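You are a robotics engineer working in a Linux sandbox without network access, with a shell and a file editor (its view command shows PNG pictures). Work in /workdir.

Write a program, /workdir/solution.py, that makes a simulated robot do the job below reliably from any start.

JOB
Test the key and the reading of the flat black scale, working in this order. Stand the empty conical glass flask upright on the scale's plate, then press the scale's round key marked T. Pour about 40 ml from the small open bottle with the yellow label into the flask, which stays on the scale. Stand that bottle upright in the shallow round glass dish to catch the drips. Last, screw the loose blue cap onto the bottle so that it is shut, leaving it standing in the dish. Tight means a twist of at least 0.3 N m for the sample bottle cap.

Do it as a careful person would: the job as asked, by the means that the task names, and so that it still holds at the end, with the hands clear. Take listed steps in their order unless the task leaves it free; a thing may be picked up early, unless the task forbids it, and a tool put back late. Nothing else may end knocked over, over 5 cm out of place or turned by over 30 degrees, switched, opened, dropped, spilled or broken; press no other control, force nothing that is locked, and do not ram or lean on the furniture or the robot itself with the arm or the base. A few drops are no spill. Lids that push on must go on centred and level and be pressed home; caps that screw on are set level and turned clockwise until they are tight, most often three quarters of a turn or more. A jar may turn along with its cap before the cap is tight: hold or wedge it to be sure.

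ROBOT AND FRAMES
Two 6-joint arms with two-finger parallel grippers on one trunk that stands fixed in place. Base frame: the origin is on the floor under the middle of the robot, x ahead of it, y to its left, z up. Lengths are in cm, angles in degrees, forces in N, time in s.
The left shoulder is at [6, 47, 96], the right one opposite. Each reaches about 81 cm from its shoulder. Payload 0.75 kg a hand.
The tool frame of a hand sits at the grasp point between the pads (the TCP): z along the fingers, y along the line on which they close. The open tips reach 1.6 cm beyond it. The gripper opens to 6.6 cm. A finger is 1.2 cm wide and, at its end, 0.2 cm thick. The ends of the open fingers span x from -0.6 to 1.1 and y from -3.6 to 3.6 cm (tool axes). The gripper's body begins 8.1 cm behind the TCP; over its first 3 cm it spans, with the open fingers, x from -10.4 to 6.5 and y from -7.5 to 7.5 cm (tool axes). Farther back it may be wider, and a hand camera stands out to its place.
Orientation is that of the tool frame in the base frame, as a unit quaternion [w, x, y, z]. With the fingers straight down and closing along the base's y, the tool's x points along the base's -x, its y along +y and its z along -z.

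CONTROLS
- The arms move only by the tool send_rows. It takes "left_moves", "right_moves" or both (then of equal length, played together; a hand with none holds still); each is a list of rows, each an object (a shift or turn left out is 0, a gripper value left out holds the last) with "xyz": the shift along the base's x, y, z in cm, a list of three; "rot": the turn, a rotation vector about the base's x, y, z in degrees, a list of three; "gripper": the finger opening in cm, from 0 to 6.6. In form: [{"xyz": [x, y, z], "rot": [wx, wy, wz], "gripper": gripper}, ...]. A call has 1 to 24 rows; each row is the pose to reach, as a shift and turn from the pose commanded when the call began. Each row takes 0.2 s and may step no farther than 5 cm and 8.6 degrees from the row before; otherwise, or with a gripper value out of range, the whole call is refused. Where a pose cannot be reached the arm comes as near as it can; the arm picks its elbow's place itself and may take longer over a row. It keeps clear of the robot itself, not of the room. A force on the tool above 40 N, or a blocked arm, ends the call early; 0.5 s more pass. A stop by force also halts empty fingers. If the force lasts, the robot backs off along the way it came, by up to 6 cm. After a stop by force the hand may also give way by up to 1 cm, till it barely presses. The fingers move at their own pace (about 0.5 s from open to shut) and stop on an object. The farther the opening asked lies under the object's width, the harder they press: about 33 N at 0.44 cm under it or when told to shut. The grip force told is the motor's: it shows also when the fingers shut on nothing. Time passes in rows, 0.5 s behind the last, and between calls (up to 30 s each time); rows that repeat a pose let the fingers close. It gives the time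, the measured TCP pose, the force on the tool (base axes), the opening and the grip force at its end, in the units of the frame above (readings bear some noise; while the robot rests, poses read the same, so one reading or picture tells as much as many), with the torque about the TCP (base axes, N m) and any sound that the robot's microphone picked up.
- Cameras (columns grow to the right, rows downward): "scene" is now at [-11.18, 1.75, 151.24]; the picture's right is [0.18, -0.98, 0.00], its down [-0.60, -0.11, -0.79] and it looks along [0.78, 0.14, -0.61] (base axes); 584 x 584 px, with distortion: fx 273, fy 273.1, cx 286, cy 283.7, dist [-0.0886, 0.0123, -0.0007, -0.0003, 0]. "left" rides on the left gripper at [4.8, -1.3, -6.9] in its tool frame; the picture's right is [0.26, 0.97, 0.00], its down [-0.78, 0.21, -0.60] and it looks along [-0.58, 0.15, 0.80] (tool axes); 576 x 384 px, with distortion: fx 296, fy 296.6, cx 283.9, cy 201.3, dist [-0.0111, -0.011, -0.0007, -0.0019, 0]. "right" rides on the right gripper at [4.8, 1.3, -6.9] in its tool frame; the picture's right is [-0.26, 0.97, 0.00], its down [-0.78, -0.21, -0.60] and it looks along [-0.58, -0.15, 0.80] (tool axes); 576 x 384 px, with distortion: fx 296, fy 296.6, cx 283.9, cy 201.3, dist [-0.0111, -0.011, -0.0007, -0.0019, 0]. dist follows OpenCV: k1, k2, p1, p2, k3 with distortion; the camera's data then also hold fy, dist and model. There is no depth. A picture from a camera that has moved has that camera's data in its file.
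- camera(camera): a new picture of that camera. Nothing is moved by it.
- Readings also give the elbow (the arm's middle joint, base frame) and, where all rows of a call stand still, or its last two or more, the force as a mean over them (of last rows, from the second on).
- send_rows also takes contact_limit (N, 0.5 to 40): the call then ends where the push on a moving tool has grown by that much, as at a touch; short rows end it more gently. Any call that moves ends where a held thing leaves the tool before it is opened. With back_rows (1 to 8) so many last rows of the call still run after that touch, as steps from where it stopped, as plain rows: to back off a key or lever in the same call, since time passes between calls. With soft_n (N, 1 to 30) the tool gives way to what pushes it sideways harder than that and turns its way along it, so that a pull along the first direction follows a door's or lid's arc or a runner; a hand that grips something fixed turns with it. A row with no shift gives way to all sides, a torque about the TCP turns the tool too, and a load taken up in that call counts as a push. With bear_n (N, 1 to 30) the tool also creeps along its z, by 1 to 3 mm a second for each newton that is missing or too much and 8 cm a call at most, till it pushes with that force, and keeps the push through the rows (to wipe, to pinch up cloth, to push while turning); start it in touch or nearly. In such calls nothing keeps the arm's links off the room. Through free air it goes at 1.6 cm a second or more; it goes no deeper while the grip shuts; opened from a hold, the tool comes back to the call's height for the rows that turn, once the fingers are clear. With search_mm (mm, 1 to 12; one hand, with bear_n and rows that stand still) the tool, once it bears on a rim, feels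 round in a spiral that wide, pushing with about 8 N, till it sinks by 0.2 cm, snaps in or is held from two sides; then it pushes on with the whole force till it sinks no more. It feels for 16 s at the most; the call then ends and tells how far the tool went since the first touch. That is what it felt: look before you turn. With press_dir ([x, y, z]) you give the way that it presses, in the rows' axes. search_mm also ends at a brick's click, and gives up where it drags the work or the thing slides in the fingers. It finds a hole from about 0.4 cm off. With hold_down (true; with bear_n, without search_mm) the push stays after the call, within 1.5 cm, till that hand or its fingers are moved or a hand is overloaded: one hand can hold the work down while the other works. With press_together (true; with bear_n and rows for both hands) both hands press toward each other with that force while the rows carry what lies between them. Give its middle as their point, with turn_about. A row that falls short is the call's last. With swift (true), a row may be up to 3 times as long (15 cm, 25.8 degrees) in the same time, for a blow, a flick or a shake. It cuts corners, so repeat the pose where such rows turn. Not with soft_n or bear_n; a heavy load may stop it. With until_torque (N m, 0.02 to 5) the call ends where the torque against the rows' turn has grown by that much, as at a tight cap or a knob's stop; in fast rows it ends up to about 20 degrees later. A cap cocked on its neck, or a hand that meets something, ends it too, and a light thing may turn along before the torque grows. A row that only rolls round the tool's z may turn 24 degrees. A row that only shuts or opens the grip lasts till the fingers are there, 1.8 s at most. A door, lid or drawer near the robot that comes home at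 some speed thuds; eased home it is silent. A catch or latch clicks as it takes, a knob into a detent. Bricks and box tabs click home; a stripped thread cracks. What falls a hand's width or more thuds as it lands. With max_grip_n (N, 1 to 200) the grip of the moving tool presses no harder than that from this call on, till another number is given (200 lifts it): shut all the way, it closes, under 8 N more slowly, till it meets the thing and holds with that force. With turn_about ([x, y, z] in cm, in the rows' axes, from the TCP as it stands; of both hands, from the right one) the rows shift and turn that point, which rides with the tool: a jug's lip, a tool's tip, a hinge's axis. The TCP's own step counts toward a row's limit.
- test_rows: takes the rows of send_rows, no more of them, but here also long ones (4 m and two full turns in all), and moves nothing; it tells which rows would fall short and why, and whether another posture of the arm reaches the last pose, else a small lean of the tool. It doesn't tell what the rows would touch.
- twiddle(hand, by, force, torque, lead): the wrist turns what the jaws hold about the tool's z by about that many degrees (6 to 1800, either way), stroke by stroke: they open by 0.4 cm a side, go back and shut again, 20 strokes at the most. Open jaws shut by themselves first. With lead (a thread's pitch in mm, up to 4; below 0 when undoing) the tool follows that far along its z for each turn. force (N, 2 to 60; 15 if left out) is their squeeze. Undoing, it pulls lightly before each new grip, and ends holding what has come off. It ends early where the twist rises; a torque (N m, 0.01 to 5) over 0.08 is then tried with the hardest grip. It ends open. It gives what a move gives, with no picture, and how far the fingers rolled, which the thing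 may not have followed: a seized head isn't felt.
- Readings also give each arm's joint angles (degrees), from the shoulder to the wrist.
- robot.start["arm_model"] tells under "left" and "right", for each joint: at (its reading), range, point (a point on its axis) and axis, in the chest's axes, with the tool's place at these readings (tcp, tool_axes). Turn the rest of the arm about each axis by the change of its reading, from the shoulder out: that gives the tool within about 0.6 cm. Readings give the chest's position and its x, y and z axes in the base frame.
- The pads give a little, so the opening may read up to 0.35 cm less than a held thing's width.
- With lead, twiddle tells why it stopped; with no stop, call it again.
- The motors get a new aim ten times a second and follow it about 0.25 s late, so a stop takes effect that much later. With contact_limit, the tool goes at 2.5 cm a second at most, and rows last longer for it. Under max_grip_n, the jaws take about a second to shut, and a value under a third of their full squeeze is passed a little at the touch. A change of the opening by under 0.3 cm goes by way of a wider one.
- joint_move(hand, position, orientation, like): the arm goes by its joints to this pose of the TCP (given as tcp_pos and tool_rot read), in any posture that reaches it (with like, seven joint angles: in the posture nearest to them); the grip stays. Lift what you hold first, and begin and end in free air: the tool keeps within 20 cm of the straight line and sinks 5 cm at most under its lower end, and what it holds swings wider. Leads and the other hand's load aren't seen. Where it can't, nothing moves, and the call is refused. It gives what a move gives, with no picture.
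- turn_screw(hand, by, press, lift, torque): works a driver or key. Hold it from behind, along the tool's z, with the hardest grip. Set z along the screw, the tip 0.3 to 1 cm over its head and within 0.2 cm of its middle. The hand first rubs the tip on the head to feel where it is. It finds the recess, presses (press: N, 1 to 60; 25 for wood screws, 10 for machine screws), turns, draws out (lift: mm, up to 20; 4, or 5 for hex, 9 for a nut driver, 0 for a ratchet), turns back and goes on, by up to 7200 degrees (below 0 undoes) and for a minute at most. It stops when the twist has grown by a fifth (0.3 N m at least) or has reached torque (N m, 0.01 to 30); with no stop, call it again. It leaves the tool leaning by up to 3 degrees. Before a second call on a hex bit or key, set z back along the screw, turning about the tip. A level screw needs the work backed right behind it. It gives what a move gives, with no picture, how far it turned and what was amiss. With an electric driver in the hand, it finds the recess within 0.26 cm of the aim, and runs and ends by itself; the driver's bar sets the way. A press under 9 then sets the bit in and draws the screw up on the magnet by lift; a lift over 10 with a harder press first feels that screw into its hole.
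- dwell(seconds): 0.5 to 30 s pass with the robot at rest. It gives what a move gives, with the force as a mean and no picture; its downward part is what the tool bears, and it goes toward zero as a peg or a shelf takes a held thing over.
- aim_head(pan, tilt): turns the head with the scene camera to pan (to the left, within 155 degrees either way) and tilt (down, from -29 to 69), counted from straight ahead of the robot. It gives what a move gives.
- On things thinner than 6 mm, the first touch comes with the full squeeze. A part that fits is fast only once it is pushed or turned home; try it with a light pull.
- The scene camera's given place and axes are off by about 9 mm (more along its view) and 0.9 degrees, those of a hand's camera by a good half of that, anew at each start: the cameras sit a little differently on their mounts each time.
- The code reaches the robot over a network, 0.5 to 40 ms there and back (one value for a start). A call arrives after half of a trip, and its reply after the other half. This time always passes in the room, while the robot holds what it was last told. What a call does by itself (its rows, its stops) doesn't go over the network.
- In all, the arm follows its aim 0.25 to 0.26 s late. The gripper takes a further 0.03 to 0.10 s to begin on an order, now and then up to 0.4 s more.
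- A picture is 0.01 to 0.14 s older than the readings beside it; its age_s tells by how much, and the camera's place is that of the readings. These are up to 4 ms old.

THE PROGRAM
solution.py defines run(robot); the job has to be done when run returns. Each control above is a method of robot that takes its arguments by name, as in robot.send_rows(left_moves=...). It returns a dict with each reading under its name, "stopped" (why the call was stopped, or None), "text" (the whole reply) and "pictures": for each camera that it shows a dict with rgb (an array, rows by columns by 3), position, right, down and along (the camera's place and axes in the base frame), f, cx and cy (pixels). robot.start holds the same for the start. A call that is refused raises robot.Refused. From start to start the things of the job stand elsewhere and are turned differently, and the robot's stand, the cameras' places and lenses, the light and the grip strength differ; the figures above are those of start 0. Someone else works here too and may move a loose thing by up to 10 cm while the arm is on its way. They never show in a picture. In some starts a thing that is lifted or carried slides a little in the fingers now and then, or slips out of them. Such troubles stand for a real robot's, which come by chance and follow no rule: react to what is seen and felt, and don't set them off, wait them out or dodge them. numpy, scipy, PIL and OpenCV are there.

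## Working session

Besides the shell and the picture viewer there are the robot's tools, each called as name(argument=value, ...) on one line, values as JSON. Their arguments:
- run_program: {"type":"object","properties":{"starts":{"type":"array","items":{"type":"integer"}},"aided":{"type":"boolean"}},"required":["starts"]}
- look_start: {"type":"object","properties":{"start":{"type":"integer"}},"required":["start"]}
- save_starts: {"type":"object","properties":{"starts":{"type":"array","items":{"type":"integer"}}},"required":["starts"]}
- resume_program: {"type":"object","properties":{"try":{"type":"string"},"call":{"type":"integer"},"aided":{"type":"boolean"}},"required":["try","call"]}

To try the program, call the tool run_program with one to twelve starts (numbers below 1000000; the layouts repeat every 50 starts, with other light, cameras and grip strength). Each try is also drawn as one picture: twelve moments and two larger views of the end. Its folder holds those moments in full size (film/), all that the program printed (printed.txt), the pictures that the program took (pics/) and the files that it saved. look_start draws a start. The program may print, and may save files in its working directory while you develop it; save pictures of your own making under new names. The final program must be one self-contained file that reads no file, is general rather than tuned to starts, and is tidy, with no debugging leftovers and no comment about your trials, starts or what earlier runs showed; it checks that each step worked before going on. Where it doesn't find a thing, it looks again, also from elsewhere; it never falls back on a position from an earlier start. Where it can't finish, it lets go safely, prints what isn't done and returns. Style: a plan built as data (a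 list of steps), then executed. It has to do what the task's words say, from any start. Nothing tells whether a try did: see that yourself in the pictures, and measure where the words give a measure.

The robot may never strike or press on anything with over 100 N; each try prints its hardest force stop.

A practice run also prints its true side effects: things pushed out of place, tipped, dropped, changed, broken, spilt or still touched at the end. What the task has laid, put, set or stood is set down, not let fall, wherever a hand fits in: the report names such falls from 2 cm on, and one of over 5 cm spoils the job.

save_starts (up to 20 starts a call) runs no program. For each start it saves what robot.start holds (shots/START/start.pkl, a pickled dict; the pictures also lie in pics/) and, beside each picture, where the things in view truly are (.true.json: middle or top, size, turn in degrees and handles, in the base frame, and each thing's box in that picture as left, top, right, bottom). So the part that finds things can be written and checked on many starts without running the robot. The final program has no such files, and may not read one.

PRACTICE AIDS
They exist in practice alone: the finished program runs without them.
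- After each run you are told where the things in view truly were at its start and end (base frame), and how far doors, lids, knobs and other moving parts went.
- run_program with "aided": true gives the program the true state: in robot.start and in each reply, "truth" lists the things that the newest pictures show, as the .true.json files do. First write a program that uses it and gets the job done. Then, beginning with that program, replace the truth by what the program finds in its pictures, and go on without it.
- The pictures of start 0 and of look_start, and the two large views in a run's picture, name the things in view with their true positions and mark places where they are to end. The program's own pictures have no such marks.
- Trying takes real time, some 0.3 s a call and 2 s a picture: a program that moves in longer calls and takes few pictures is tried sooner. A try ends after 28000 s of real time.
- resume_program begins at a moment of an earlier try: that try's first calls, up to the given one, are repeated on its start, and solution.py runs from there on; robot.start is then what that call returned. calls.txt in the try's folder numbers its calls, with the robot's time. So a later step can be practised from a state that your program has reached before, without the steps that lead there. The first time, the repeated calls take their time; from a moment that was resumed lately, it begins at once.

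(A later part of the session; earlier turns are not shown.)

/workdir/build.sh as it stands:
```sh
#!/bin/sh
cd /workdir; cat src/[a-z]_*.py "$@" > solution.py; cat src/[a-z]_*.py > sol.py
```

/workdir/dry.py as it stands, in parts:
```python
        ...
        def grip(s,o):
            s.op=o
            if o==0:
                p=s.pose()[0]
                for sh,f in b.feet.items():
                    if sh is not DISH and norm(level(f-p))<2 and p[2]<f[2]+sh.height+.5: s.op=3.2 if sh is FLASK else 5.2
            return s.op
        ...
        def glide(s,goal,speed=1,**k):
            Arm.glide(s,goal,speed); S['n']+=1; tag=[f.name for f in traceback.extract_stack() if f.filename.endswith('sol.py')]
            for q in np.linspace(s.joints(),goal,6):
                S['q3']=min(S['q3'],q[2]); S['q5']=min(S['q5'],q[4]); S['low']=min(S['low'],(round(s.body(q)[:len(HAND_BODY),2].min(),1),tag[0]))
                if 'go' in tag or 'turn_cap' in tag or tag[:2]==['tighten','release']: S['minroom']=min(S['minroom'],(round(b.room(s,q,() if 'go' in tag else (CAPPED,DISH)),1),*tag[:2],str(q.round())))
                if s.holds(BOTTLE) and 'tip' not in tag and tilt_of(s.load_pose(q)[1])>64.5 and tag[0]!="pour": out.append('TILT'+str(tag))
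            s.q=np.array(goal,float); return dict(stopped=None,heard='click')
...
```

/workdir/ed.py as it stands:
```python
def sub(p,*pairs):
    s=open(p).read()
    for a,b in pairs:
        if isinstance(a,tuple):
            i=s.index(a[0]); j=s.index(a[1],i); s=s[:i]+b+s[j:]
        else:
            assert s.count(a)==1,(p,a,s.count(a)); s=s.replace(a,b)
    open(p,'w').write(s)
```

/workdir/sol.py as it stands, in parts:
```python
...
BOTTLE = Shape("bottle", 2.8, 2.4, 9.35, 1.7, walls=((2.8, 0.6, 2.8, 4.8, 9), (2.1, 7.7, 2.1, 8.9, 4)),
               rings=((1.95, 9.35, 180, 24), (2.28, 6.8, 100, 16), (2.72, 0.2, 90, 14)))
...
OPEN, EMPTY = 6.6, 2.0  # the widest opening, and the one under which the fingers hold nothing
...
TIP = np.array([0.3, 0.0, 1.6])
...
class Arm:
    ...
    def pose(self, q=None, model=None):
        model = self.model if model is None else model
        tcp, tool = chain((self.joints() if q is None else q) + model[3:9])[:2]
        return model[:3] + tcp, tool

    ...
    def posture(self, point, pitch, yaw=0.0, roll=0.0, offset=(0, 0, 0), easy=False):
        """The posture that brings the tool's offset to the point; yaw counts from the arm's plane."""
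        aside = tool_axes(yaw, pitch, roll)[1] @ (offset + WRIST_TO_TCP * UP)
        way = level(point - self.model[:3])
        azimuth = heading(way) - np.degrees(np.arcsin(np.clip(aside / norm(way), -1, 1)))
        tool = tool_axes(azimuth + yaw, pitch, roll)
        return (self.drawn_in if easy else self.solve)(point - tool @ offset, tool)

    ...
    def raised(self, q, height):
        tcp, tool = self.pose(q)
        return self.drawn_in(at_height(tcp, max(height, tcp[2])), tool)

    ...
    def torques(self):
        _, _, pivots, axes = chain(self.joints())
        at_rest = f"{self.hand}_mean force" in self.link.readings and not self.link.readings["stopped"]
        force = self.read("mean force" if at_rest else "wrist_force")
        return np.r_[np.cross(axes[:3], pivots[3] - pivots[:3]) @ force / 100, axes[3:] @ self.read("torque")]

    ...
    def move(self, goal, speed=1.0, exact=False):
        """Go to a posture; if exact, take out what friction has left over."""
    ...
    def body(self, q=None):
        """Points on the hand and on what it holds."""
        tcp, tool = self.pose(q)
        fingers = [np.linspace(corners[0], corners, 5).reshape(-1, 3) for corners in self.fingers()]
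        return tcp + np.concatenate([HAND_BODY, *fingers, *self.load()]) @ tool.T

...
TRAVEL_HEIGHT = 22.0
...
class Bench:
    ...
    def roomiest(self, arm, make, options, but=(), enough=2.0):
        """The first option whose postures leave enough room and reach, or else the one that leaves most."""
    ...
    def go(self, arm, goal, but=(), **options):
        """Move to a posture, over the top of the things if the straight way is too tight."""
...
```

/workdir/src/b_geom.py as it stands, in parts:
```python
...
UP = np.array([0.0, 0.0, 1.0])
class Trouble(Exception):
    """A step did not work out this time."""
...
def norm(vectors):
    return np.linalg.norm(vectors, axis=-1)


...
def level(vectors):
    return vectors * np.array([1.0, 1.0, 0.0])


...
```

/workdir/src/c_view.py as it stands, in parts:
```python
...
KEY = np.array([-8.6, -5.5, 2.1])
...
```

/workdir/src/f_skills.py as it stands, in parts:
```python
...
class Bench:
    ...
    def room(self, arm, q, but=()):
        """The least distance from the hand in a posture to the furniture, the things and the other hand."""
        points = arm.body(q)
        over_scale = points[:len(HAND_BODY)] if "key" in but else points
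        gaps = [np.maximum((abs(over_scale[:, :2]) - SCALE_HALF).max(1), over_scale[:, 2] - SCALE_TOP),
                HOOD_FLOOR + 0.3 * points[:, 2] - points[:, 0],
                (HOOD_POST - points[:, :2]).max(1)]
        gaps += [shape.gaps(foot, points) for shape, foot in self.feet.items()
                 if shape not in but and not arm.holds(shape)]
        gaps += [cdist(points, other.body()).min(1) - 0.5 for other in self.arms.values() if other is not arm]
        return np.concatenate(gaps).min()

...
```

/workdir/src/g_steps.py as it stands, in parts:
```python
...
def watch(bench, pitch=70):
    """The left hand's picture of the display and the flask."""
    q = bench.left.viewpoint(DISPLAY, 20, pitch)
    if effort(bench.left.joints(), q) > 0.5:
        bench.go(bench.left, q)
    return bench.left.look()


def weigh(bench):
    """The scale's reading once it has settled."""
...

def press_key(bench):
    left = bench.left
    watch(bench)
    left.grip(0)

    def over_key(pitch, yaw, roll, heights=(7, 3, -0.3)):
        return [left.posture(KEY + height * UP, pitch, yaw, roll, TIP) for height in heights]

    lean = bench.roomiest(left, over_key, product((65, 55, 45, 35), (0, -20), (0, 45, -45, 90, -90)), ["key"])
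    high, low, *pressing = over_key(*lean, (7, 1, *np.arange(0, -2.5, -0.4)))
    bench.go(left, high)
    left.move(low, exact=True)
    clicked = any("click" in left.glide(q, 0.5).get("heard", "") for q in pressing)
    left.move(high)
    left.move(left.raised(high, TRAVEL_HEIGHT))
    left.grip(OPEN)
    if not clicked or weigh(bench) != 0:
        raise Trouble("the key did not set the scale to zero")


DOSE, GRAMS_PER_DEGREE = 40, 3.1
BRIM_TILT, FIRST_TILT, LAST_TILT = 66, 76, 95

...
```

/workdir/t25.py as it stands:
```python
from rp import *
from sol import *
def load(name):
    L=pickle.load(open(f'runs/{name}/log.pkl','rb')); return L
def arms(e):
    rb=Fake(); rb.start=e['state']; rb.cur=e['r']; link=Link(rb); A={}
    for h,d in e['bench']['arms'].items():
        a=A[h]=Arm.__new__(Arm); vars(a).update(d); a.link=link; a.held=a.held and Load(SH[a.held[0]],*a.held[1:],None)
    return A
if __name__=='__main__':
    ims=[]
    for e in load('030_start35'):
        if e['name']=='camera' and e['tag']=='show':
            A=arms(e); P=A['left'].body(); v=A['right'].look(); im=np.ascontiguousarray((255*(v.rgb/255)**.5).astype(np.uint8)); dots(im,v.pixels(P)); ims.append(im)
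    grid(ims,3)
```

```bash
cd /workdir && python - <<'E'
from ed import sub
sub('src/g_steps.py',
(('def press_key','DOSE, GRAMS'),'''def press_key(bench):
    """Press with the shut fingers of the right hand, or of the left one if the bottle is in its way."""
    arm = bench.left if norm(level(bench.feet[BOTTLE] - KEY)) < 16 else bench.right
    watch(bench)
    arm.grip(0)

    def over_key(pitch, yaw, roll, heights=(7, 3, -0.3)):
        return [arm.posture(KEY + height * UP, pitch, yaw, roll, TIP) for height in heights]

    lean = bench.roomiest(arm, over_key, product((65, 55, 45, 35), (0, 20, -20), (0, 45, -45, 90, -90)), ["key"])
    high, low, *pressing = over_key(*lean, (7, 1, *np.arange(0, -2.5, -0.4)))
    bench.go(arm, high)
    arm.move(low, exact=True)
    clicked = any("click" in arm.glide(q, 0.5).get("heard", "") for q in pressing)
    arm.move(high)
    arm.move(arm.raised(high, TRAVEL_HEIGHT))
    arm.grip(OPEN)
    if not clicked or weigh(bench) != 0:
        raise Trouble("the key did not set the scale to zero")


'''))
E
./build.sh devtail.py; python dry.py 0:40 3 | sort -n | sed 's/0.7 tighten turn_cap \[[^]]*\] low 0.8 tighten//; s/| room right \[ *90\.[^|]*0.9$//' | cut -c1-200
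```

```text
0 n 146 q3 53 q5 17  | spot [0. 0. 0.] 
1 n 175 q3 58 q5 17  | spot [-2.  4.  0.] 
2 n 147 q3 52 q5 17  | spot [0. 0. 0.] 
3 n 149 q3 54 q5 17  | spot [0. 1. 0.] 
4 n 145 q3 59 q5 17  | spot [0. 0. 0.] 
5 n 173 q3 56 q5 17  | spot [-1. -2.  0.] 
6 n 149 q3 55 q5 17  | spot [0. 0. 0.] 
7 n 150 q3 54 q5 17  | spot [0. 0. 0.] 
8 n 147 q3 65 q5 17  | spot [0. 0. 0.] 
9 n 172 q3 59 q5 17  | spot [-1.  4.  0.] 
10 n 150 q3 59 q5 17  | spot [0. 0. 0.] 
11 n 154 q3 47 q5 17  | spot [0. 0. 0.] 
12 n 178 q3 52 q5 17  | spot [-3. 10.  0.] 
13 n 174 q3 58 q5 17  | spot [-4.  7.  0.] 
14 n 145 q3 59 q5 17  | spot [0. 0. 0.] 
15 n 189 q3 54 q5 17  | spot [-4.  5.  0.] 
16 n 181 q3 55 q5 17  | spot [-6.  9.  0.] 
17 n 151 q3 52 q5 17  | spot [0. 0. 0.] 
18 n 149 q3 63 q5 17  | spot [0. 0. 0.] 
19 n 179 q3 55 q5 11  | spot [-8. 14.  0.] 
20 n 147 q3 53 q5 17  | spot [0. 0. 0.] 
21 n 165 q3 57 q5 17  | spot [-1.  4.  0.] 
22 n 173 q3 53 q5 17  | spot [-3.  6.  0.] 
23 n 151 q3 59 q5 17  | spot [0. 0. 0.] 
24 n 176 q3 58 q5 17  | spot [-1.  5.  0.] 
25 n 150 q3 56 q5 17  | spot [0. 0. 0.] 
26 n 179 q3 52 q5 17  | spot [-1. -1.  0.] 
27 n 178 q3 55 q5 17  | spot [-9.  5.  0.] 
28 n 148 q3 59 q5 17  | spot [0. 0. 0.] 
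29 n 180 q3 48 q5 17  | spot [-3.  5.  0.] 
30 n 184 q3 55 q5 17  | spot [-2.  5.  0.] 
31 n 174 q3 53 q5 17  | spot [0. 3. 0.] 
32 n 145 q3 52 q5 17  | spot [0. 0. 0.] 
33 n 151 q3 53 q5 17  | spot [0. 0. 0.] 
34 n 177 q3 57 q5 17  | spot [-5. 11.  0.] 
35 n 180 q3 54 q5 17  | spot [-9. 13.  0.] 
36 n 153 q3 53 q5 17  | spot [-1.  0.  0.] 
37 n 200 q3 38 q5 17  | spot [-5.  3.  0.] 
38 n 169 q3 56 q5 17  | spot [0. 3. 0.] 
39 n 183 q3 47 q5 17  | spot [-4.  6.  0.] 
```

```bash
cd /workdir && grep "room right \[ *90" runs/033_start*/notes.txt; cat > t34.py <<'E'
from t25 import *
np.set_printoptions(precision=2,suppress=True,linewidth=200)
L=load(sys.argv[1]); n=0
for i,e in enumerate(L):
    if 'turn_cap' in e['tag'] and n<6:
        n+=1; A=arms(e); P,Q=A['right'].body(),A['left'].body(); d=cdist(P,Q); a,b=np.unravel_index(d.argmin(),d.shape)
        pr,tr=A['right'].pose(); pl,tl=A['left'].pose()
        print(i,d.min().round(2),'right',(P[a]-pr)@tr,'left',(Q[b]-pl)@tl, A['left'].torques(), A['right'].torques())
E
python t34.py 033_start0;python t34.py 033_start19
```

```text
runs/033_start0/notes.txt:297 467s room right [ 90.   -52.02   9.45] 0.85
runs/033_start19/notes.txt:183 303s room right [90.    0.    1.45] 1.75
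runs/033_start19/notes.txt:260 418s room right [ 90.   -50.2    9.45] 0.85
runs/033_start37/notes.txt:311 491s room right [ 90.   -67.     9.45] 0.15
303 1.21 right [ 6.5  3.  -8.1] left [-10.49  -0.    -9.78] [-0.46 -1.78 -0.03 -0.08 -0.01 -0.1 ] [ 0.04  1.97 -0.39  0.05 -0.02 -0.09]
304 1.61 right [ 6.5 -0.  -8.1] left [-10.49   0.    -9.78] [-0.18 -1.49 -0.04 -0.1  -0.07 -0.13] [ 0.06  0.65  1.28  0.11  0.25 -0.08]
305 1.42 right [ 6.5 -3.  -8.1] left [-10.49  -0.    -9.78] [-0.23 -1.67 -0.2  -0.06 -0.01 -0.1 ] [-0.21  0.94  0.33 -0.1  -0.14 -0.13]
306 1.41 right [ 6.5 -3.  -8.1] left [-10.49   2.    -9.78] [-0.19 -1.37 -0.19 -0.04 -0.02 -0.04] [ 0.06  0.77  0.57 -0.18  0.02 -0.12]
307 1.22 right [ 6.5 -3.  -8.1] left [-10.49   2.    -9.78] [-0.25 -1.54 -0.37 -0.09 -0.11 -0.11] [ 0.1   0.99  2.46  0.13 -0.59 -0.13]
311 1.16 right [ 6.5  3.  -8.1] left [-10.49   0.    -9.78] [-0.07 -1.37 -0.4  -0.04  0.06 -0.07] [-0.34  0.6  -1.63  0.09  0.47 -0.1 ]
266 1.29 right [ 6.5  3.  -8.1] left [-10.49   0.    -9.78] [ 0.34 -2.7  -1.39 -0.05 -0.34 -0.03] [ 0.19  0.9  -0.2   0.03  0.41 -0.08]
267 1.69 right [ 6.5 -0.  -8.1] left [-10.49   0.    -9.78] [ 0.18 -2.51 -1.19 -0.01 -0.32 -0.03] [-0.71  1.02 -0.45  0.1   0.46 -0.06]
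268 1.38 right [ 6.5 -3.  -8.1] left [-10.49  -0.    -9.78] [ 0.01 -2.37 -1.11 -0.06 -0.34 -0.07] [ 0.24  2.27  2.62 -0.12 -0.5  -0.11]
269 1.38 right [ 6.5 -3.  -8.1] left [-10.49   2.    -9.78] [ 0.34 -2.17 -1.04 -0.05 -0.27 -0.07] [ 0.21 -1.87 -3.82  0.07  0.48 -0.14]
270 1.29 right [ 6.5 -3.  -8.1] left [-10.49   2.    -9.78] [ 0.11 -2.51 -1.13 -0.02 -0.37 -0.05] [-0.26  3.3   4.38  0.15 -0.46 -0.09]
274 2.06 right [ 6.5  3.  -8.1] left [-10.49   0.    -9.78] [ 0.44 -2.01 -1.09 -0.09 -0.24 -0.12] [-0.37  0.38  1.73 -0.13  0.01 -0.13]
```

```bash
cd /workdir && sed -i 's/other.body()).min(1) - 0.5/other.body()).min(1) - 0.1/' src/f_skills.py && ./build.sh devtail.py && grep "loc tighten" runs/033_start{0,19}/notes.txt | cut -c1-200
```

```text
runs/033_start0/notes.txt:286 448s   loc tighten/take/find/locate_near capped bottle [-15.24 -19.85   0.4 ] 0.60 err [-0.04  0.05  0.  ]
runs/033_start0/notes.txt:288 451s   loc tighten/take/confirm/locate_near capped bottle [-15.   -20.09   0.4 ] 0.49 err [ 0.2  -0.19  0.  ]
runs/033_start0/notes.txt:288 451s   loc tighten/take/locate_near capped bottle [-15.16 -19.93   0.4 ] 0.59 err [ 0.04 -0.03  0.  ]
runs/033_start0/notes.txt:297 467s   loc tighten/take/find/locate_near capped bottle [-15.16 -20.05   0.4 ] 0.54 err [-0.06  0.05 -0.1 ]
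runs/033_start0/notes.txt:299 471s   loc tighten/take/confirm/locate_near capped bottle [-15.16 -20.05   0.4 ] 0.54 err [-0.06  0.05  0.  ]
runs/033_start0/notes.txt:299 471s   loc tighten/take/locate_near capped bottle [-15.16 -20.05   0.4 ] 0.59 err [-0.06  0.05  0.  ]
runs/033_start19/notes.txt:247 395s   loc tighten/take/find/locate_near capped bottle [-16.48 -15.47   0.4 ] 0.57 err [-0.08  0.13  0.  ]
runs/033_start19/notes.txt:249 398s   loc tighten/take/confirm/locate_near capped bottle [-16.32 -15.77   0.4 ] 0.49 err [ 0.08 -0.17  0.  ]
runs/033_start19/notes.txt:249 398s   loc tighten/take/locate_near capped bottle [-16.44 -15.55   0.4 ] 0.58 err [-0.04  0.05  0.  ]
runs/033_start19/notes.txt:260 418s   loc tighten/take/find/locate_near capped bottle [-16.4  -15.59   0.4 ] 0.54 err [-0.    0.01  0.  ]
runs/033_start19/notes.txt:262 422s   loc tighten/take/confirm/locate_near capped bottle [-16.48 -15.55   0.4 ] 0.55 err [-0.08  0.05  0.  ]
runs/033_start19/notes.txt:262 422s   loc tighten/take/locate_near capped bottle [-16.44 -15.55   0.4 ] 0.59 err [-0.04  0.05  0.  ]
```

run_program(starts=[33,37,27,3,7,12,21,38,35,34], aided=true)

```text
start 33: the program ran to its end; ended at 523 s after 325 calls; force stops 0; side effects: none; picture: runs/034_start33/film.png
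truly, at the start (base frame, cm): conical flask middle [48.5, 29.2, 97.2], turned 63.0 degrees; bench scale pan top [45.8, 10.0, 91.8], turned -90.0 degrees; bench scale tare button middle [35.4, 4.5, 91.9], slid to -0.0 (shut 0.0, open 0.2); sample bottle middle [34.7, -3.8, 94.7], turned -74.0 degrees; glass dish middle [37.9, -13.7, 90.7], turned 21.0 degrees; hood light switch middle [45.9, 55.0, 130.0], turned to 14.0 degrees (shut -14.0, open 14.0); fan switch middle [45.9, 55.0, 137.0], turned to 14.0 degrees (shut -14.0, open 14.0); waste bottle cap middle [66.5, 31.5, 106.4], turned -90.0 degrees; memory module middle [63.8, -35.9, 93.3], turned -116.0 degrees; flow cell middle [66.8, -47.8, 94.3], turned -112.0 degrees; laptop memory module middle [58.6, -65.7, 90.5], turned 72.0 degrees; thin PTFE tubing middle [68.2, -52.7, 97.2]; memory module middle [60.1, -64.0, 90.2], turned -99.0 degrees; memory module middle [62.9, -32.8, 91.9], turned -116.0 degrees; white vent plug middle [70.8, -40.2, 103.4], turned -90.0 degrees; memory module middle [63.5, -34.0, 91.9], turned -116.0 degrees
truly, at the end (base frame, cm): conical flask middle [45.2, 8.7, 99.0], turned 35.0 degrees; bench scale pan top [45.8, 10.0, 91.8], turned -90.0 degrees; bench scale tare button middle [35.4, 4.5, 91.9], slid to -0.0 (shut 0.0, open 0.2); sample bottle middle [38.5, -12.6, 95.1], turned -92.0 degrees; glass dish middle [38.6, -13.1, 90.7], turned 22.0 degrees; sample bottle cap middle [38.5, -12.6, 98.9], turned -82.0 degrees; hood light switch middle [45.9, 55.0, 130.0], turned to 14.0 degrees (shut -14.0, open 14.0); fan switch middle [45.9, 55.0, 137.0], turned to 14.0 degrees (shut -14.0, open 14.0); waste bottle cap middle [66.5, 31.5, 106.4], turned -90.0 degrees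; memory module middle [62.9, -32.8, 91.9], turned -116.0 degrees; bench scale middle [44.0, 10.0, 90.9], turned -90.0 degrees; memory module middle [63.5, -34.0, 91.9], turned -116.0 degrees; waste bottle middle [66.5, 31.5, 98.6], turned -90.0 degrees; memory module middle [63.8, -35.9, 93.3], turned -116.0 degrees; wash bottle middle [67.6, 42.5, 100.5], turned -30.0 degrees; memory module middle [61.2, -4.5, 90.5], turned -85.0 degrees
truly, parts that move: bench scale tare button slides from 0 (shut) to 2 (open) mm: -0 at the start, -0 to 1.9 on the way, -0 at the end; hood light switch turns from -14 (shut) to 14 (open) degrees: 14 at the start, 14 to 14 on the way, 14 at the end; fan switch turns from -14 (shut) to 14 (open) degrees: 14 at the start, 14 to 14 on the way, 14 at the end; stirrer switch turns from -14 (shut) to 14 (open) degrees: -14 at the start, -14 to -14 on the way, -14 at the end; stirrer speed dial turns from 0 (shut) to 270 (open) degrees: 0 at the start, 0 to 0 on the way, 0 at the end; right waste cupboard door turns from 0 (shut) to 108 (open) degrees: 0 at the start, 0 to 0 on the way, 0 at the end
The scale shows 42 g.
The cap is tight after 364 degrees; the wrist reads 0.58 N m.
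The flask stands on the scale, which shows 42 g.
The job is done.

start 37: the program ran to its end; ended at 637 s after 395 calls; force stops 0; side effects: none; picture: runs/034_start37/film.png
truly, at the start (base frame, cm): conical flask middle [62.3, 24.2, 97.2], turned -123.0 degrees; bench scale pan top [65.8, 5.0, 91.8], turned -90.0 degrees; sample bottle middle [67.9, -17.8, 94.7], turned -14.0 degrees; glass dish middle [52.1, -19.6, 90.7], turned -24.0 degrees; hood light switch middle [65.9, 50.0, 130.0], turned to 14.0 degrees (shut -14.0, open 14.0); fan switch middle [65.9, 50.0, 137.0], turned to 14.0 degrees (shut -14.0, open 14.0)
truly, at the end (base frame, cm): conical flask middle [63.7, 2.1, 99.0], turned -135.0 degrees; bench scale pan top [65.8, 5.0, 91.8], turned -90.0 degrees; bench scale tare button middle [55.4, -0.5, 91.9], slid to -0.0 (shut 0.0, open 0.2); sample bottle middle [52.7, -19.6, 95.1], turned -42.0 degrees; glass dish middle [52.8, -19.4, 90.7], turned -16.0 degrees; sample bottle cap middle [52.7, -19.6, 98.9], turned -97.0 degrees; hood light switch middle [65.9, 50.0, 130.0], turned to 14.0 degrees (shut -14.0, open 14.0); fan switch middle [65.9, 50.0, 137.0], turned to 14.0 degrees (shut -14.0, open 14.0); waste bottle cap middle [86.5, 26.5, 106.4], turned -90.0 degrees; memory module middle [82.9, -37.8, 91.9], turned -116.0 degrees; bench scale middle [64.0, 5.0, 90.9], turned -90.0 degrees; memory module middle [83.5, -39.0, 91.9], turned -116.0 degrees; waste bottle middle [86.5, 26.5, 98.6], turned -90.0 degrees; memory module middle [83.8, -40.9, 93.3], turned -116.0 degrees; wash bottle middle [87.6, 37.5, 100.5], turned -30.0 degrees; slotted board rack middle [84.4, -39.7, 91.5], turned -116.0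 degrees
truly, parts that move: hood light switch turns from -14 (shut) to 14 (open) degrees: 14 at the start, 14 to 14 on the way, 14 at the end; fan switch turns from -14 (shut) to 14 (open) degrees: 14 at the start, 14 to 14 on the way, 14 at the end; bench scale tare button slides from 0 (shut) to 2 (open) mm: -0 at the start, -0 to 2 on the way, -0 at the end; stirrer speed dial turns from 0 (shut) to 270 (open) degrees: 0 at the start, 0 to 0 on the way, 0 at the end; right waste cupboard door turns from 0 (shut) to 108 (open) degrees: 0 at the start, 0 to 0 on the way, 0 at the end
The scale shows 42 g.
The cap is tight after 354 degrees; the wrist reads 0.57 N m.
The flask stands on the scale, which shows 42 g.
The job is done.

start 27: the program ran to its end; ended at 598 s after 371 calls; force stops 0; side effects: none; picture: runs/034_start27/film.png
truly, at the start (base frame, cm): conical flask middle [50.6, 30.8, 97.2], turned 176.0 degrees; bench scale pan top [55.8, 5.0, 91.8], turned -90.0 degrees; bench scale tare button middle [45.4, -0.5, 91.9], slid to -0.0 (shut 0.0, open 0.2); sample bottle middle [46.9, -9.7, 94.7], turned 68.0 degrees; glass dish middle [55.0, -21.3, 90.7], turned 161.0 degrees; hood light switch middle [55.9, 50.0, 130.0], turned to 14.0 degrees (shut -14.0, open 14.0); fan switch middle [55.9, 50.0, 137.0], turned to 14.0 degrees (shut -14.0, open 14.0)
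truly, at the end (base frame, cm): conical flask middle [53.5, 2.5, 99.0], turned 153.0 degrees; bench scale pan top [55.8, 5.0, 91.8], turned -90.0 degrees; bench scale tare button middle [45.4, -0.5, 91.9], slid to -0.0 (shut 0.0, open 0.2); sample bottle middle [55.2, -21.6, 95.1], turned 56.0 degrees; glass dish middle [55.4, -21.4, 90.7], turned 165.0 degrees; sample bottle cap middle [55.2, -21.6, 98.9], turned -121.0 degrees; hood light switch middle [55.9, 50.0, 130.0], turned to 14.0 degrees (shut -14.0, open 14.0); fan switch middle [55.9, 50.0, 137.0], turned to 14.0 degrees (shut -14.0, open 14.0); waste bottle cap middle [76.5, 26.5, 106.4], turned -90.0 degrees; memory module middle [72.9, -37.8, 91.9], turned -116.0 degrees; bench scale middle [54.0, 5.0, 90.9], turned -90.0 degrees; memory module middle [73.5, -39.0, 91.9], turned -116.0 degrees; memory module middle [73.8, -40.9, 93.3], turned -116.0 degrees; waste bottle middle [76.5, 26.5, 98.6], turned -90.0 degrees; memory module middle [71.2, -9.5, 90.5], turned -85.0 degrees; wash bottle middle [77.6, 37.5, 100.5], turned -30.0 degrees
truly, parts that move: bench scale tare button slides from 0 (shut) to 2 (open) mm: -0 at the start, -0 to 2 on the way, -0 at the end; hood light switch turns from -14 (shut) to 14 (open) degrees: 14 at the start, 14 to 14 on the way, 14 at the end; fan switch turns from -14 (shut) to 14 (open) degrees: 14 at the start, 14 to 14 on the way, 14 at the end; stirrer switch turns from -14 (shut) to 14 (open) degrees: -14 at the start, -14 to -14 on the way, -14 at the end; stirrer speed dial turns from 0 (shut) to 270 (open) degrees: 0 at the start, 0 to 0 on the way, 0 at the end
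The scale shows 39 g.
The cap is tight after 368 degrees; the wrist reads 0.56 N m.
The flask stands on the scale, which shows 39 g.
The job is done.

start 3: the program ran to its end; ended at 518 s after 319 calls; force stops 0; side effects: none; picture: runs/034_start3/film.png
truly, at the start (base frame, cm): conical flask middle [38.1, 20.9, 97.2], turned 56.0 degrees; bench scale pan top [45.8, 5.0, 91.8], turned -90.0 degrees; bench scale tare button middle [35.4, -0.5, 91.9], slid to -0.0 (shut 0.0, open 0.2); sample bottle middle [50.5, -23.8, 94.7], turned 35.0 degrees; glass dish middle [28.6, -25.1, 90.7], turned 89.0 degrees; hood light switch middle [45.9, 50.0, 130.0], turned to 14.0 degrees (shut -14.0, open 14.0); fan switch middle [45.9, 50.0, 137.0], turned to 14.0 degrees (shut -14.0, open 14.0); memory module middle [63.8, -40.9, 93.3], turned -116.0 degrees; memory module middle [62.9, -37.8, 91.9], turned -116.0 degrees; memory module middle [63.5, -39.0, 91.9], turned -116.0 degrees; flow cell middle [66.8, -52.8, 94.3], turned -112.0 degrees; memory module middle [64.9, -41.3, 92.0], turned -116.0 degrees; white vent plug middle [70.8, -45.2, 103.4], turned -90.0 degrees; waste bottle cap middle [66.5, 26.5, 106.4], turned -90.0 degrees; white vent plug middle [70.0, -40.0, 101.4], turned -90.0 degrees; slotted board rack middle [64.4, -39.7, 91.5], turned -116.0 degrees
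truly, at the end (base frame, cm): conical flask middle [45.9, 5.0, 99.0], turned 49.0 degrees; bench scale pan top [45.8, 5.0, 91.8], turned -90.0 degrees; bench scale tare button middle [35.4, -0.5, 91.9], slid to -0.0 (shut 0.0, open 0.2); sample bottle middle [29.0, -24.4, 95.1], turned 48.0 degrees; glass dish middle [28.9, -24.9, 90.7], turned 89.0 degrees; sample bottle cap middle [29.0, -24.4, 98.9], turned -81.0 degrees; hood light switch middle [45.9, 50.0, 130.0], turned to 14.0 degrees (shut -14.0, open 14.0); fan switch middle [45.9, 50.0, 137.0], turned to 14.0 degrees (shut -14.0, open 14.0); waste bottle cap middle [66.5, 26.5, 106.4], turned -90.0 degrees; memory module middle [62.9, -37.8, 91.9], turned -116.0 degrees; bench scale middle [44.0, 5.0, 90.9], turned -90.0 degrees; memory module middle [63.5, -39.0, 91.9], turned -116.0 degrees; memory module middle [63.8, -40.9, 93.3], turned -116.0 degrees; waste bottle middle [66.5, 26.5, 98.6], turned -90.0 degrees; memory module middle [61.2, -9.5, 90.5], turned -85.0 degrees; wash bottle middle [67.6, 37.5, 100.5], turned -30.0 degrees
truly, parts that move: bench scale tare button slides from 0 (shut) to 2 (open) mm: -0 at the start, -0 to 1.7 on the way, -0 at the end; hood light switch turns from -14 (shut) to 14 (open) degrees: 14 at the start, 14 to 14 on the way, 14 at the end; fan switch turns from -14 (shut) to 14 (open) degrees: 14 at the start, 14 to 14 on the way, 14 at the end
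The scale shows 41 g.
The cap is tight after 362 degrees; the wrist reads 0.57 N m.
The flask stands on the scale, which shows 41 g.
The job is done.

start 7: the program ran to its end; ended at 548 s after 331 calls; force stops 0; side effects: none; picture: runs/034_start7/film.png
truly, at the start (base frame, cm): conical flask middle [49.8, 29.6, 97.2], turned -176.0 degrees; bench scale pan top [50.8, 5.0, 91.8], turned -90.0 degrees; bench scale tare button middle [40.4, -0.5, 91.9], slid to -0.0 (shut 0.0, open 0.2); sample bottle middle [53.9, -17.5, 94.7], turned 57.0 degrees; glass dish middle [32.6, -10.3, 90.7], turned -108.0 degrees; hood light switch middle [50.9, 50.0, 130.0], turned to 14.0 degrees (shut -14.0, open 14.0); fan switch middle [50.9, 50.0, 137.0], turned to 14.0 degrees (shut -14.0, open 14.0)
truly, at the end (base frame, cm): conical flask middle [50.1, 4.3, 99.0], turned 134.0 degrees; bench scale pan top [50.8, 5.0, 91.8], turned -90.0 degrees; bench scale tare button middle [40.4, -0.5, 91.9], slid to -0.0 (shut 0.0, open 0.2); sample bottle middle [32.9, -10.1, 95.1], turned 78.0 degrees; glass dish middle [32.9, -10.1, 90.7], turned -108.0 degrees; sample bottle cap middle [32.9, -10.1, 98.9], turned -89.0 degrees; hood light switch middle [50.9, 50.0, 130.0], turned to 14.0 degrees (shut -14.0, open 14.0); fan switch middle [50.9, 50.0, 137.0], turned to 14.0 degrees (shut -14.0, open 14.0); waste bottle cap middle [71.5, 26.5, 106.4], turned -90.0 degrees; memory module middle [67.9, -37.8, 91.9], turned -116.0 degrees; bench scale middle [49.0, 5.0, 90.9], turned -90.0 degrees; memory module middle [68.5, -39.0, 91.9], turned -116.0 degrees; memory module middle [68.8, -40.9, 93.3], turned -116.0 degrees; waste bottle middle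 [71.5, 26.5, 98.6], turned -90.0 degrees; memory module middle [66.2, -9.5, 90.5], turned -85.0 degrees; wash bottle middle [72.6, 37.5, 100.5], turned -30.0 degrees
truly, parts that move: bench scale tare button slides from 0 (shut) to 2 (open) mm: -0 at the start, -0 to 2 on the way, -0 at the end; hood light switch turns from -14 (shut) to 14 (open) degrees: 14 at the start, 14 to 14 on the way, 14 at the end; fan switch turns from -14 (shut) to 14 (open) degrees: 14 at the start, 14 to 14 on the way, 14 at the end; stirrer switch turns from -14 (shut) to 14 (open) degrees: -14 at the start, -14 to -14 on the way, -14 at the end; stirrer speed dial turns from 0 (shut) to 270 (open) degrees: 0 at the start, 0 to 0 on the way, 0 at the end; right waste cupboard door turns from 0 (shut) to 108 (open) degrees: 0 at the start, 0 to 0 on the way, 0 at the end
Could not stand the flask on the scale: the flask is no longer where it was seen.
The scale shows 38 g.
The cap is tight after 437 degrees; the wrist reads 0.58 N m.
The flask stands on the scale, which shows 38 g.
The job is done.

start 12: the program ran to its end; ended at 584 s after 360 calls; force stops 0; side effects: none; picture: runs/034_start12/film.png
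truly, at the start (base frame, cm): conical flask middle [52.8, 19.2, 97.2], turned 51.0 degrees; bench scale pan top [60.8, 0.0, 91.8], turned -90.0 degrees; bench scale tare button middle [50.4, -5.5, 91.9], slid to -0.0 (shut 0.0, open 0.2); sample bottle middle [62.7, -29.6, 94.7], turned 51.0 degrees; glass dish middle [46.8, -27.6, 90.7], turned -65.0 degrees; hood light switch middle [60.9, 45.0, 130.0], turned to 14.0 degrees (shut -14.0, open 14.0); fan switch middle [60.9, 45.0, 137.0], turned to 14.0 degrees (shut -14.0, open 14.0)
truly, at the end (base frame, cm): conical flask middle [58.3, -3.1, 99.0], turned 40.0 degrees; bench scale pan top [60.8, 0.0, 91.8], turned -90.0 degrees; bench scale tare button middle [50.4, -5.5, 91.9], slid to -0.0 (shut 0.0, open 0.2); sample bottle middle [47.6, -27.3, 95.3], turned 27.0 degrees; glass dish middle [47.6, -27.1, 90.7], turned -62.0 degrees; sample bottle cap middle [47.4, -26.8, 99.2], turned -105.0 degrees; hood light switch middle [60.9, 45.0, 130.0], turned to 14.0 degrees (shut -14.0, open 14.0); fan switch middle [60.9, 45.0, 137.0], turned to 14.0 degrees (shut -14.0, open 14.0); waste bottle cap middle [81.5, 21.5, 106.4], turned -90.0 degrees; memory module middle [77.9, -42.8, 91.9], turned -116.0 degrees; bench scale middle [59.0, 0.0, 90.9], turned -90.0 degrees; memory module middle [78.5, -44.0, 91.9], turned -116.0 degrees; memory module middle [78.8, -45.9, 93.3], turned -116.0 degrees; waste bottle middle [81.5, 21.5, 98.6], turned -90.0 degrees; wash bottle middle [82.6, 32.5, 100.5], turned -30.0 degrees; memory module middle [76.2, -14.5, 90.5], turned -85.0 degrees
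truly, parts that move: bench scale tare button slides from 0 (shut) to 2 (open) mm: -0 at the start, -0 to 2 on the way, -0 at the end; hood light switch turns from -14 (shut) to 14 (open) degrees: 14 at the start, 14 to 14 on the way, 14 at the end; fan switch turns from -14 (shut) to 14 (open) degrees: 14 at the start, 14 to 14 on the way, 14 at the end; right waste cupboard door turns from 0 (shut) to 108 (open) degrees: 0 at the start, 0 to 0 on the way, 0 at the end
The scale shows 39 g.
The cap is tight after 355 degrees; the wrist reads 0.60 N m.
The flask stands on the scale, which shows 39 g.
The job is done.

start 21: the program ran to its end; ended at 564 s after 352 calls; force stops 0; side effects: none; picture: runs/034_start21/film.png
truly, at the start (base frame, cm): conical flask middle [38.7, 22.3, 97.2], turned 77.0 degrees; bench scale pan top [45.8, -5.0, 91.8], turned -90.0 degrees; sample bottle middle [50.7, -20.2, 94.7], turned 154.0 degrees; glass dish middle [29.2, -28.5, 90.7], turned 159.0 degrees; hood light switch middle [45.9, 40.0, 130.0], turned to 14.0 degrees (shut -14.0, open 14.0); fan switch middle [45.9, 40.0, 137.0], turned to 14.0 degrees (shut -14.0, open 14.0); memory module middle [62.9, -47.8, 91.9], turned -116.0 degrees; memory module middle [63.8, -50.9, 93.3], turned -116.0 degrees; memory module middle [63.5, -49.0, 91.9], turned -116.0 degrees; memory module middle [64.9, -51.3, 92.0], turned -116.0 degrees; white vent plug middle [70.0, -50.0, 101.4], turned -90.0 degrees; slotted board rack middle [64.4, -49.7, 91.5], turned -116.0 degrees; bluish PTFE tubing middle [71.9, -48.5, 105.7]; white vent plug middle [70.8, -55.2, 103.4], turned -90.0 degrees; memory module middle [66.9, -49.7, 91.9], turned -116.0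 degrees; sample bottle cap middle [27.5, -10.0, 91.2], turned -90.0 degrees
truly, at the end (base frame, cm): conical flask middle [45.8, -4.8, 99.0], turned 59.0 degrees; bench scale pan top [45.8, -5.0, 91.8], turned -90.0 degrees; bench scale tare button middle [35.4, -10.5, 91.9], slid to -0.0 (shut 0.0, open 0.2); sample bottle middle [29.7, -28.2, 95.1], turned 164.0 degrees; glass dish middle [29.7, -28.4, 90.7], turned 160.0 degrees; sample bottle cap middle [29.7, -28.2, 99.0], turned -71.0 degrees; hood light switch middle [45.9, 40.0, 130.0], turned to 14.0 degrees (shut -14.0, open 14.0); fan switch middle [45.9, 40.0, 137.0], turned to 14.0 degrees (shut -14.0, open 14.0); waste bottle cap middle [66.5, 16.5, 106.4], turned -90.0 degrees; memory module middle [62.9, -47.8, 91.9], turned -116.0 degrees; bench scale middle [44.0, -5.0, 90.9], turned -90.0 degrees; memory module middle [63.5, -49.0, 91.9], turned -116.0 degrees; memory module middle [63.8, -50.9, 93.3], turned -116.0 degrees; waste bottle middle [66.5, 16.5, 98.6], turned -90.0 degrees; memory module middle [61.2, -19.5, 90.5], turned -85.0 degrees; wash bottle middle [67.6, 27.5, 100.5], turned -30.0 degrees
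truly, parts that move: hood light switch turns from -14 (shut) to 14 (open) degrees: 14 at the start, 14 to 14 on the way, 14 at the end; fan switch turns from -14 (shut) to 14 (open) degrees: 14 at the start, 14 to 14 on the way, 14 at the end; bench scale tare button slides from 0 (shut) to 2 (open) mm: -0 at the start, -0 to 0.9 on the way, -0 at the end; stirrer speed dial turns from 0 (shut) to 270 (open) degrees: 0 at the start, 0 to 0 on the way, 0 at the end
Could not stand the flask on the scale: send_rows was refused: the rows must be a list of 1 to 24 entries.
The scale shows 41 g.
The cap is tight after 354 degrees; the wrist reads 0.59 N m.
The flask stands on the scale, which shows 41 g.
The job is done.

start 38: the program ran to its end; ended at 581 s after 367 calls; force stops 0; side effects: none; picture: runs/034_start38/film.png
truly, at the start (base frame, cm): conical flask middle [40.9, 27.6, 97.2], turned -157.0 degrees; bench scale pan top [50.8, 0.0, 91.8], turned -90.0 degrees; bench scale tare button middle [40.4, -5.5, 91.9], slid to -0.0 (shut 0.0, open 0.2); sample bottle middle [46.0, -19.8, 94.7], turned -14.0 degrees; glass dish middle [30.9, -26.9, 90.7], turned 104.0 degrees; hood light switch middle [50.9, 45.0, 130.0], turned to 14.0 degrees (shut -14.0, open 14.0); fan switch middle [50.9, 45.0, 137.0], turned to 14.0 degrees (shut -14.0, open 14.0); memory module middle [68.8, -45.9, 93.3], turned -116.0 degrees; memory module middle [67.9, -42.8, 91.9], turned -116.0 degrees
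truly, at the end (base frame, cm): conical flask middle [50.9, -0.1, 99.0], turned -174.0 degrees; bench scale pan top [50.8, 0.0, 91.8], turned -90.0 degrees; bench scale tare button middle [40.4, -5.5, 91.9], slid to -0.0 (shut 0.0, open 0.2); sample bottle middle [31.3, -26.8, 95.1], turned -51.0 degrees; glass dish middle [31.5, -26.9, 90.7], turned 108.0 degrees; sample bottle cap middle [31.3, -26.8, 98.9], turned -102.0 degrees; hood light switch middle [50.9, 45.0, 130.0], turned to 14.0 degrees (shut -14.0, open 14.0); fan switch middle [50.9, 45.0, 137.0], turned to 14.0 degrees (shut -14.0, open 14.0); waste bottle cap middle [71.5, 21.5, 106.4], turned -90.0 degrees; memory module middle [67.9, -42.8, 91.9], turned -116.0 degrees; bench scale middle [49.0, 0.0, 90.9], turned -90.0 degrees; memory module middle [68.5, -44.0, 91.9], turned -116.0 degrees; memory module middle [68.8, -45.9, 93.3], turned -116.0 degrees; waste bottle middle [71.5, 21.5, 98.6], turned -90.0 degrees; memory module middle [66.2, -14.5, 90.5], turned -85.0 degrees; wash bottle middle [72.6, 32.5, 100.5], turned -30.0 degrees
truly, parts that move: bench scale tare button slides from 0 (shut) to 2 (open) mm: -0 at the start, -0 to 0.8 on the way, -0 at the end; hood light switch turns from -14 (shut) to 14 (open) degrees: 14 at the start, 14 to 14 on the way, 14 at the end; fan switch turns from -14 (shut) to 14 (open) degrees: 14 at the start, 14 to 14 on the way, 14 at the end; stirrer speed dial turns from 0 (shut) to 270 (open) degrees: 0 at the start, 0 to 0 on the way, 0 at the end
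The scale shows 45 g.
The cap is tight after 356 degrees; the wrist reads 0.58 N m.
The flask stands on the scale, which shows 45 g.
The job is done.

start 35: the program ran to its end; ended at 578 s after 364 calls; force stops 0; side effects: none; picture: runs/034_start35/film.png
truly, at the start (base frame, cm): conical flask middle [42.4, 9.6, 97.2], turned 36.0 degrees; bench scale pan top [50.8, -10.0, 91.8], turned -90.0 degrees; bench scale tare button middle [40.4, -15.5, 91.9], slid to -0.0 (shut 0.0, open 0.2); sample bottle middle [55.0, -34.6, 94.7], turned 61.0 degrees; glass dish middle [41.9, -35.9, 90.7], turned -95.0 degrees; hood light switch middle [50.9, 35.0, 130.0], turned to 14.0 degrees (shut -14.0, open 14.0); fan switch middle [50.9, 35.0, 137.0], turned to 14.0 degrees (shut -14.0, open 14.0); sample bottle cap middle [32.5, -15.0, 91.2], turned -90.0 degrees
truly, at the end (base frame, cm): conical flask middle [51.2, -10.2, 99.0], turned 32.0 degrees; bench scale pan top [50.8, -10.0, 91.8], turned -90.0 degrees; bench scale tare button middle [40.4, -15.5, 91.9], slid to -0.0 (shut 0.0, open 0.2); sample bottle middle [42.6, -36.1, 95.1], turned 53.0 degrees; glass dish middle [42.6, -36.1, 90.7], turned -88.0 degrees; sample bottle cap middle [42.6, -36.1, 98.9], turned -113.0 degrees; hood light switch middle [50.9, 35.0, 130.0], turned to 14.0 degrees (shut -14.0, open 14.0); fan switch middle [50.9, 35.0, 137.0], turned to 14.0 degrees (shut -14.0, open 14.0); waste bottle cap middle [71.5, 11.5, 106.4], turned -90.0 degrees; memory module middle [67.9, -52.8, 91.9], turned -116.0 degrees; bench scale middle [49.0, -10.0, 90.9], turned -90.0 degrees; memory module middle [68.5, -54.0, 91.9], turned -116.0 degrees; memory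 module middle [68.8, -55.9, 93.3], turned -116.0 degrees; waste bottle middle [71.5, 11.5, 98.6], turned -90.0 degrees; memory module middle [66.2, -24.5, 90.5], turned -85.0 degrees; wash bottle middle [72.6, 22.5, 100.5], turned -30.0 degrees
truly, parts that move: bench scale tare button slides from 0 (shut) to 2 (open) mm: -0 at the start, -0 to 1 on the way, -0 at the end; hood light switch turns from -14 (shut) to 14 (open) degrees: 14 at the start, 14 to 14 on the way, 14 at the end; fan switch turns from -14 (shut) to 14 (open) degrees: 14 at the start, 14 to 14 on the way, 14 at the end; stirrer speed dial turns from 0 (shut) to 270 (open) degrees: 0 at the start, 0 to 0 on the way, 0 at the end
The scale shows 42 g.
The cap is tight after 362 degrees; the wrist reads 0.62 N m.
The flask stands on the scale, which shows 42 g.
The job is done.

start 34: the program ran to its end; ended at 599 s after 375 calls; force stops 0; side effects: spilled 5 ml or g; something was spilt; picture: runs/034_start34/film.png
truly, at the start (base frame, cm): conical flask middle [39.9, 26.8, 97.2], turned 15.0 degrees; bench scale pan top [50.8, 0.0, 91.8], turned -90.0 degrees; bench scale tare button middle [40.4, -5.5, 91.9], slid to -0.0 (shut 0.0, open 0.2); sample bottle middle [42.7, -16.0, 94.7], turned -153.0 degrees; glass dish middle [43.2, -31.6, 90.7], turned -134.0 degrees; hood light switch middle [50.9, 45.0, 130.0], turned to 14.0 degrees (shut -14.0, open 14.0); fan switch middle [50.9, 45.0, 137.0], turned to 14.0 degrees (shut -14.0, open 14.0); memory module middle [68.8, -45.9, 93.3], turned -116.0 degrees; memory module middle [67.9, -42.8, 91.9], turned -116.0 degrees
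truly, at the end (base frame, cm): conical flask middle [50.8, -0.4, 99.0], turned -10.0 degrees; bench scale pan top [50.8, 0.0, 91.8], turned -90.0 degrees; bench scale tare button middle [40.4, -5.5, 91.9], slid to -0.0 (shut 0.0, open 0.2); sample bottle middle [43.9, -32.0, 95.1], turned -169.0 degrees; glass dish middle [43.9, -31.9, 90.7], turned -130.0 degrees; sample bottle cap middle [43.9, -32.0, 98.9], turned 160.0 degrees; hood light switch middle [50.9, 45.0, 130.0], turned to 14.0 degrees (shut -14.0, open 14.0); fan switch middle [50.9, 45.0, 137.0], turned to 14.0 degrees (shut -14.0, open 14.0); waste bottle cap middle [71.5, 21.5, 106.4], turned -90.0 degrees; memory module middle [67.9, -42.8, 91.9], turned -116.0 degrees; bench scale middle [49.0, 0.0, 90.9], turned -90.0 degrees; memory module middle [68.5, -44.0, 91.9], turned -116.0 degrees; waste bottle middle [71.5, 21.5, 98.6], turned -90.0 degrees; memory module middle [68.8, -45.9, 93.3], turned -116.0 degrees; wash bottle middle [72.6, 32.5, 100.5], turned -30.0 degrees; memory module middle [66.2, -14.5, 90.5], turned -85.0 degrees
truly, parts that move: bench scale tare button slides from 0 (shut) to 2 (open) mm: -0 at the start, -0 to 2 on the way, -0 at the end; hood light switch turns from -14 (shut) to 14 (open) degrees: 14 at the start, 14 to 14 on the way, 14 at the end; fan switch turns from -14 (shut) to 14 (open) degrees: 14 at the start, 14 to 14 on the way, 14 at the end; stirrer speed dial turns from 0 (shut) to 270 (open) degrees: 0 at the start, 0 to 0 on the way, 0 at the end; right waste cupboard door turns from 0 (shut) to 108 (open) degrees: 0 at the start, 0 to 0 on the way, 0 at the end
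Could not stand the flask on the scale: the flask is no longer where it was seen.
The scale shows 39 g.
The cap is tight after 439 degrees; the wrist reads 0.58 N m.
The flask stands on the scale, which shows 39 g.
The job is done.
```

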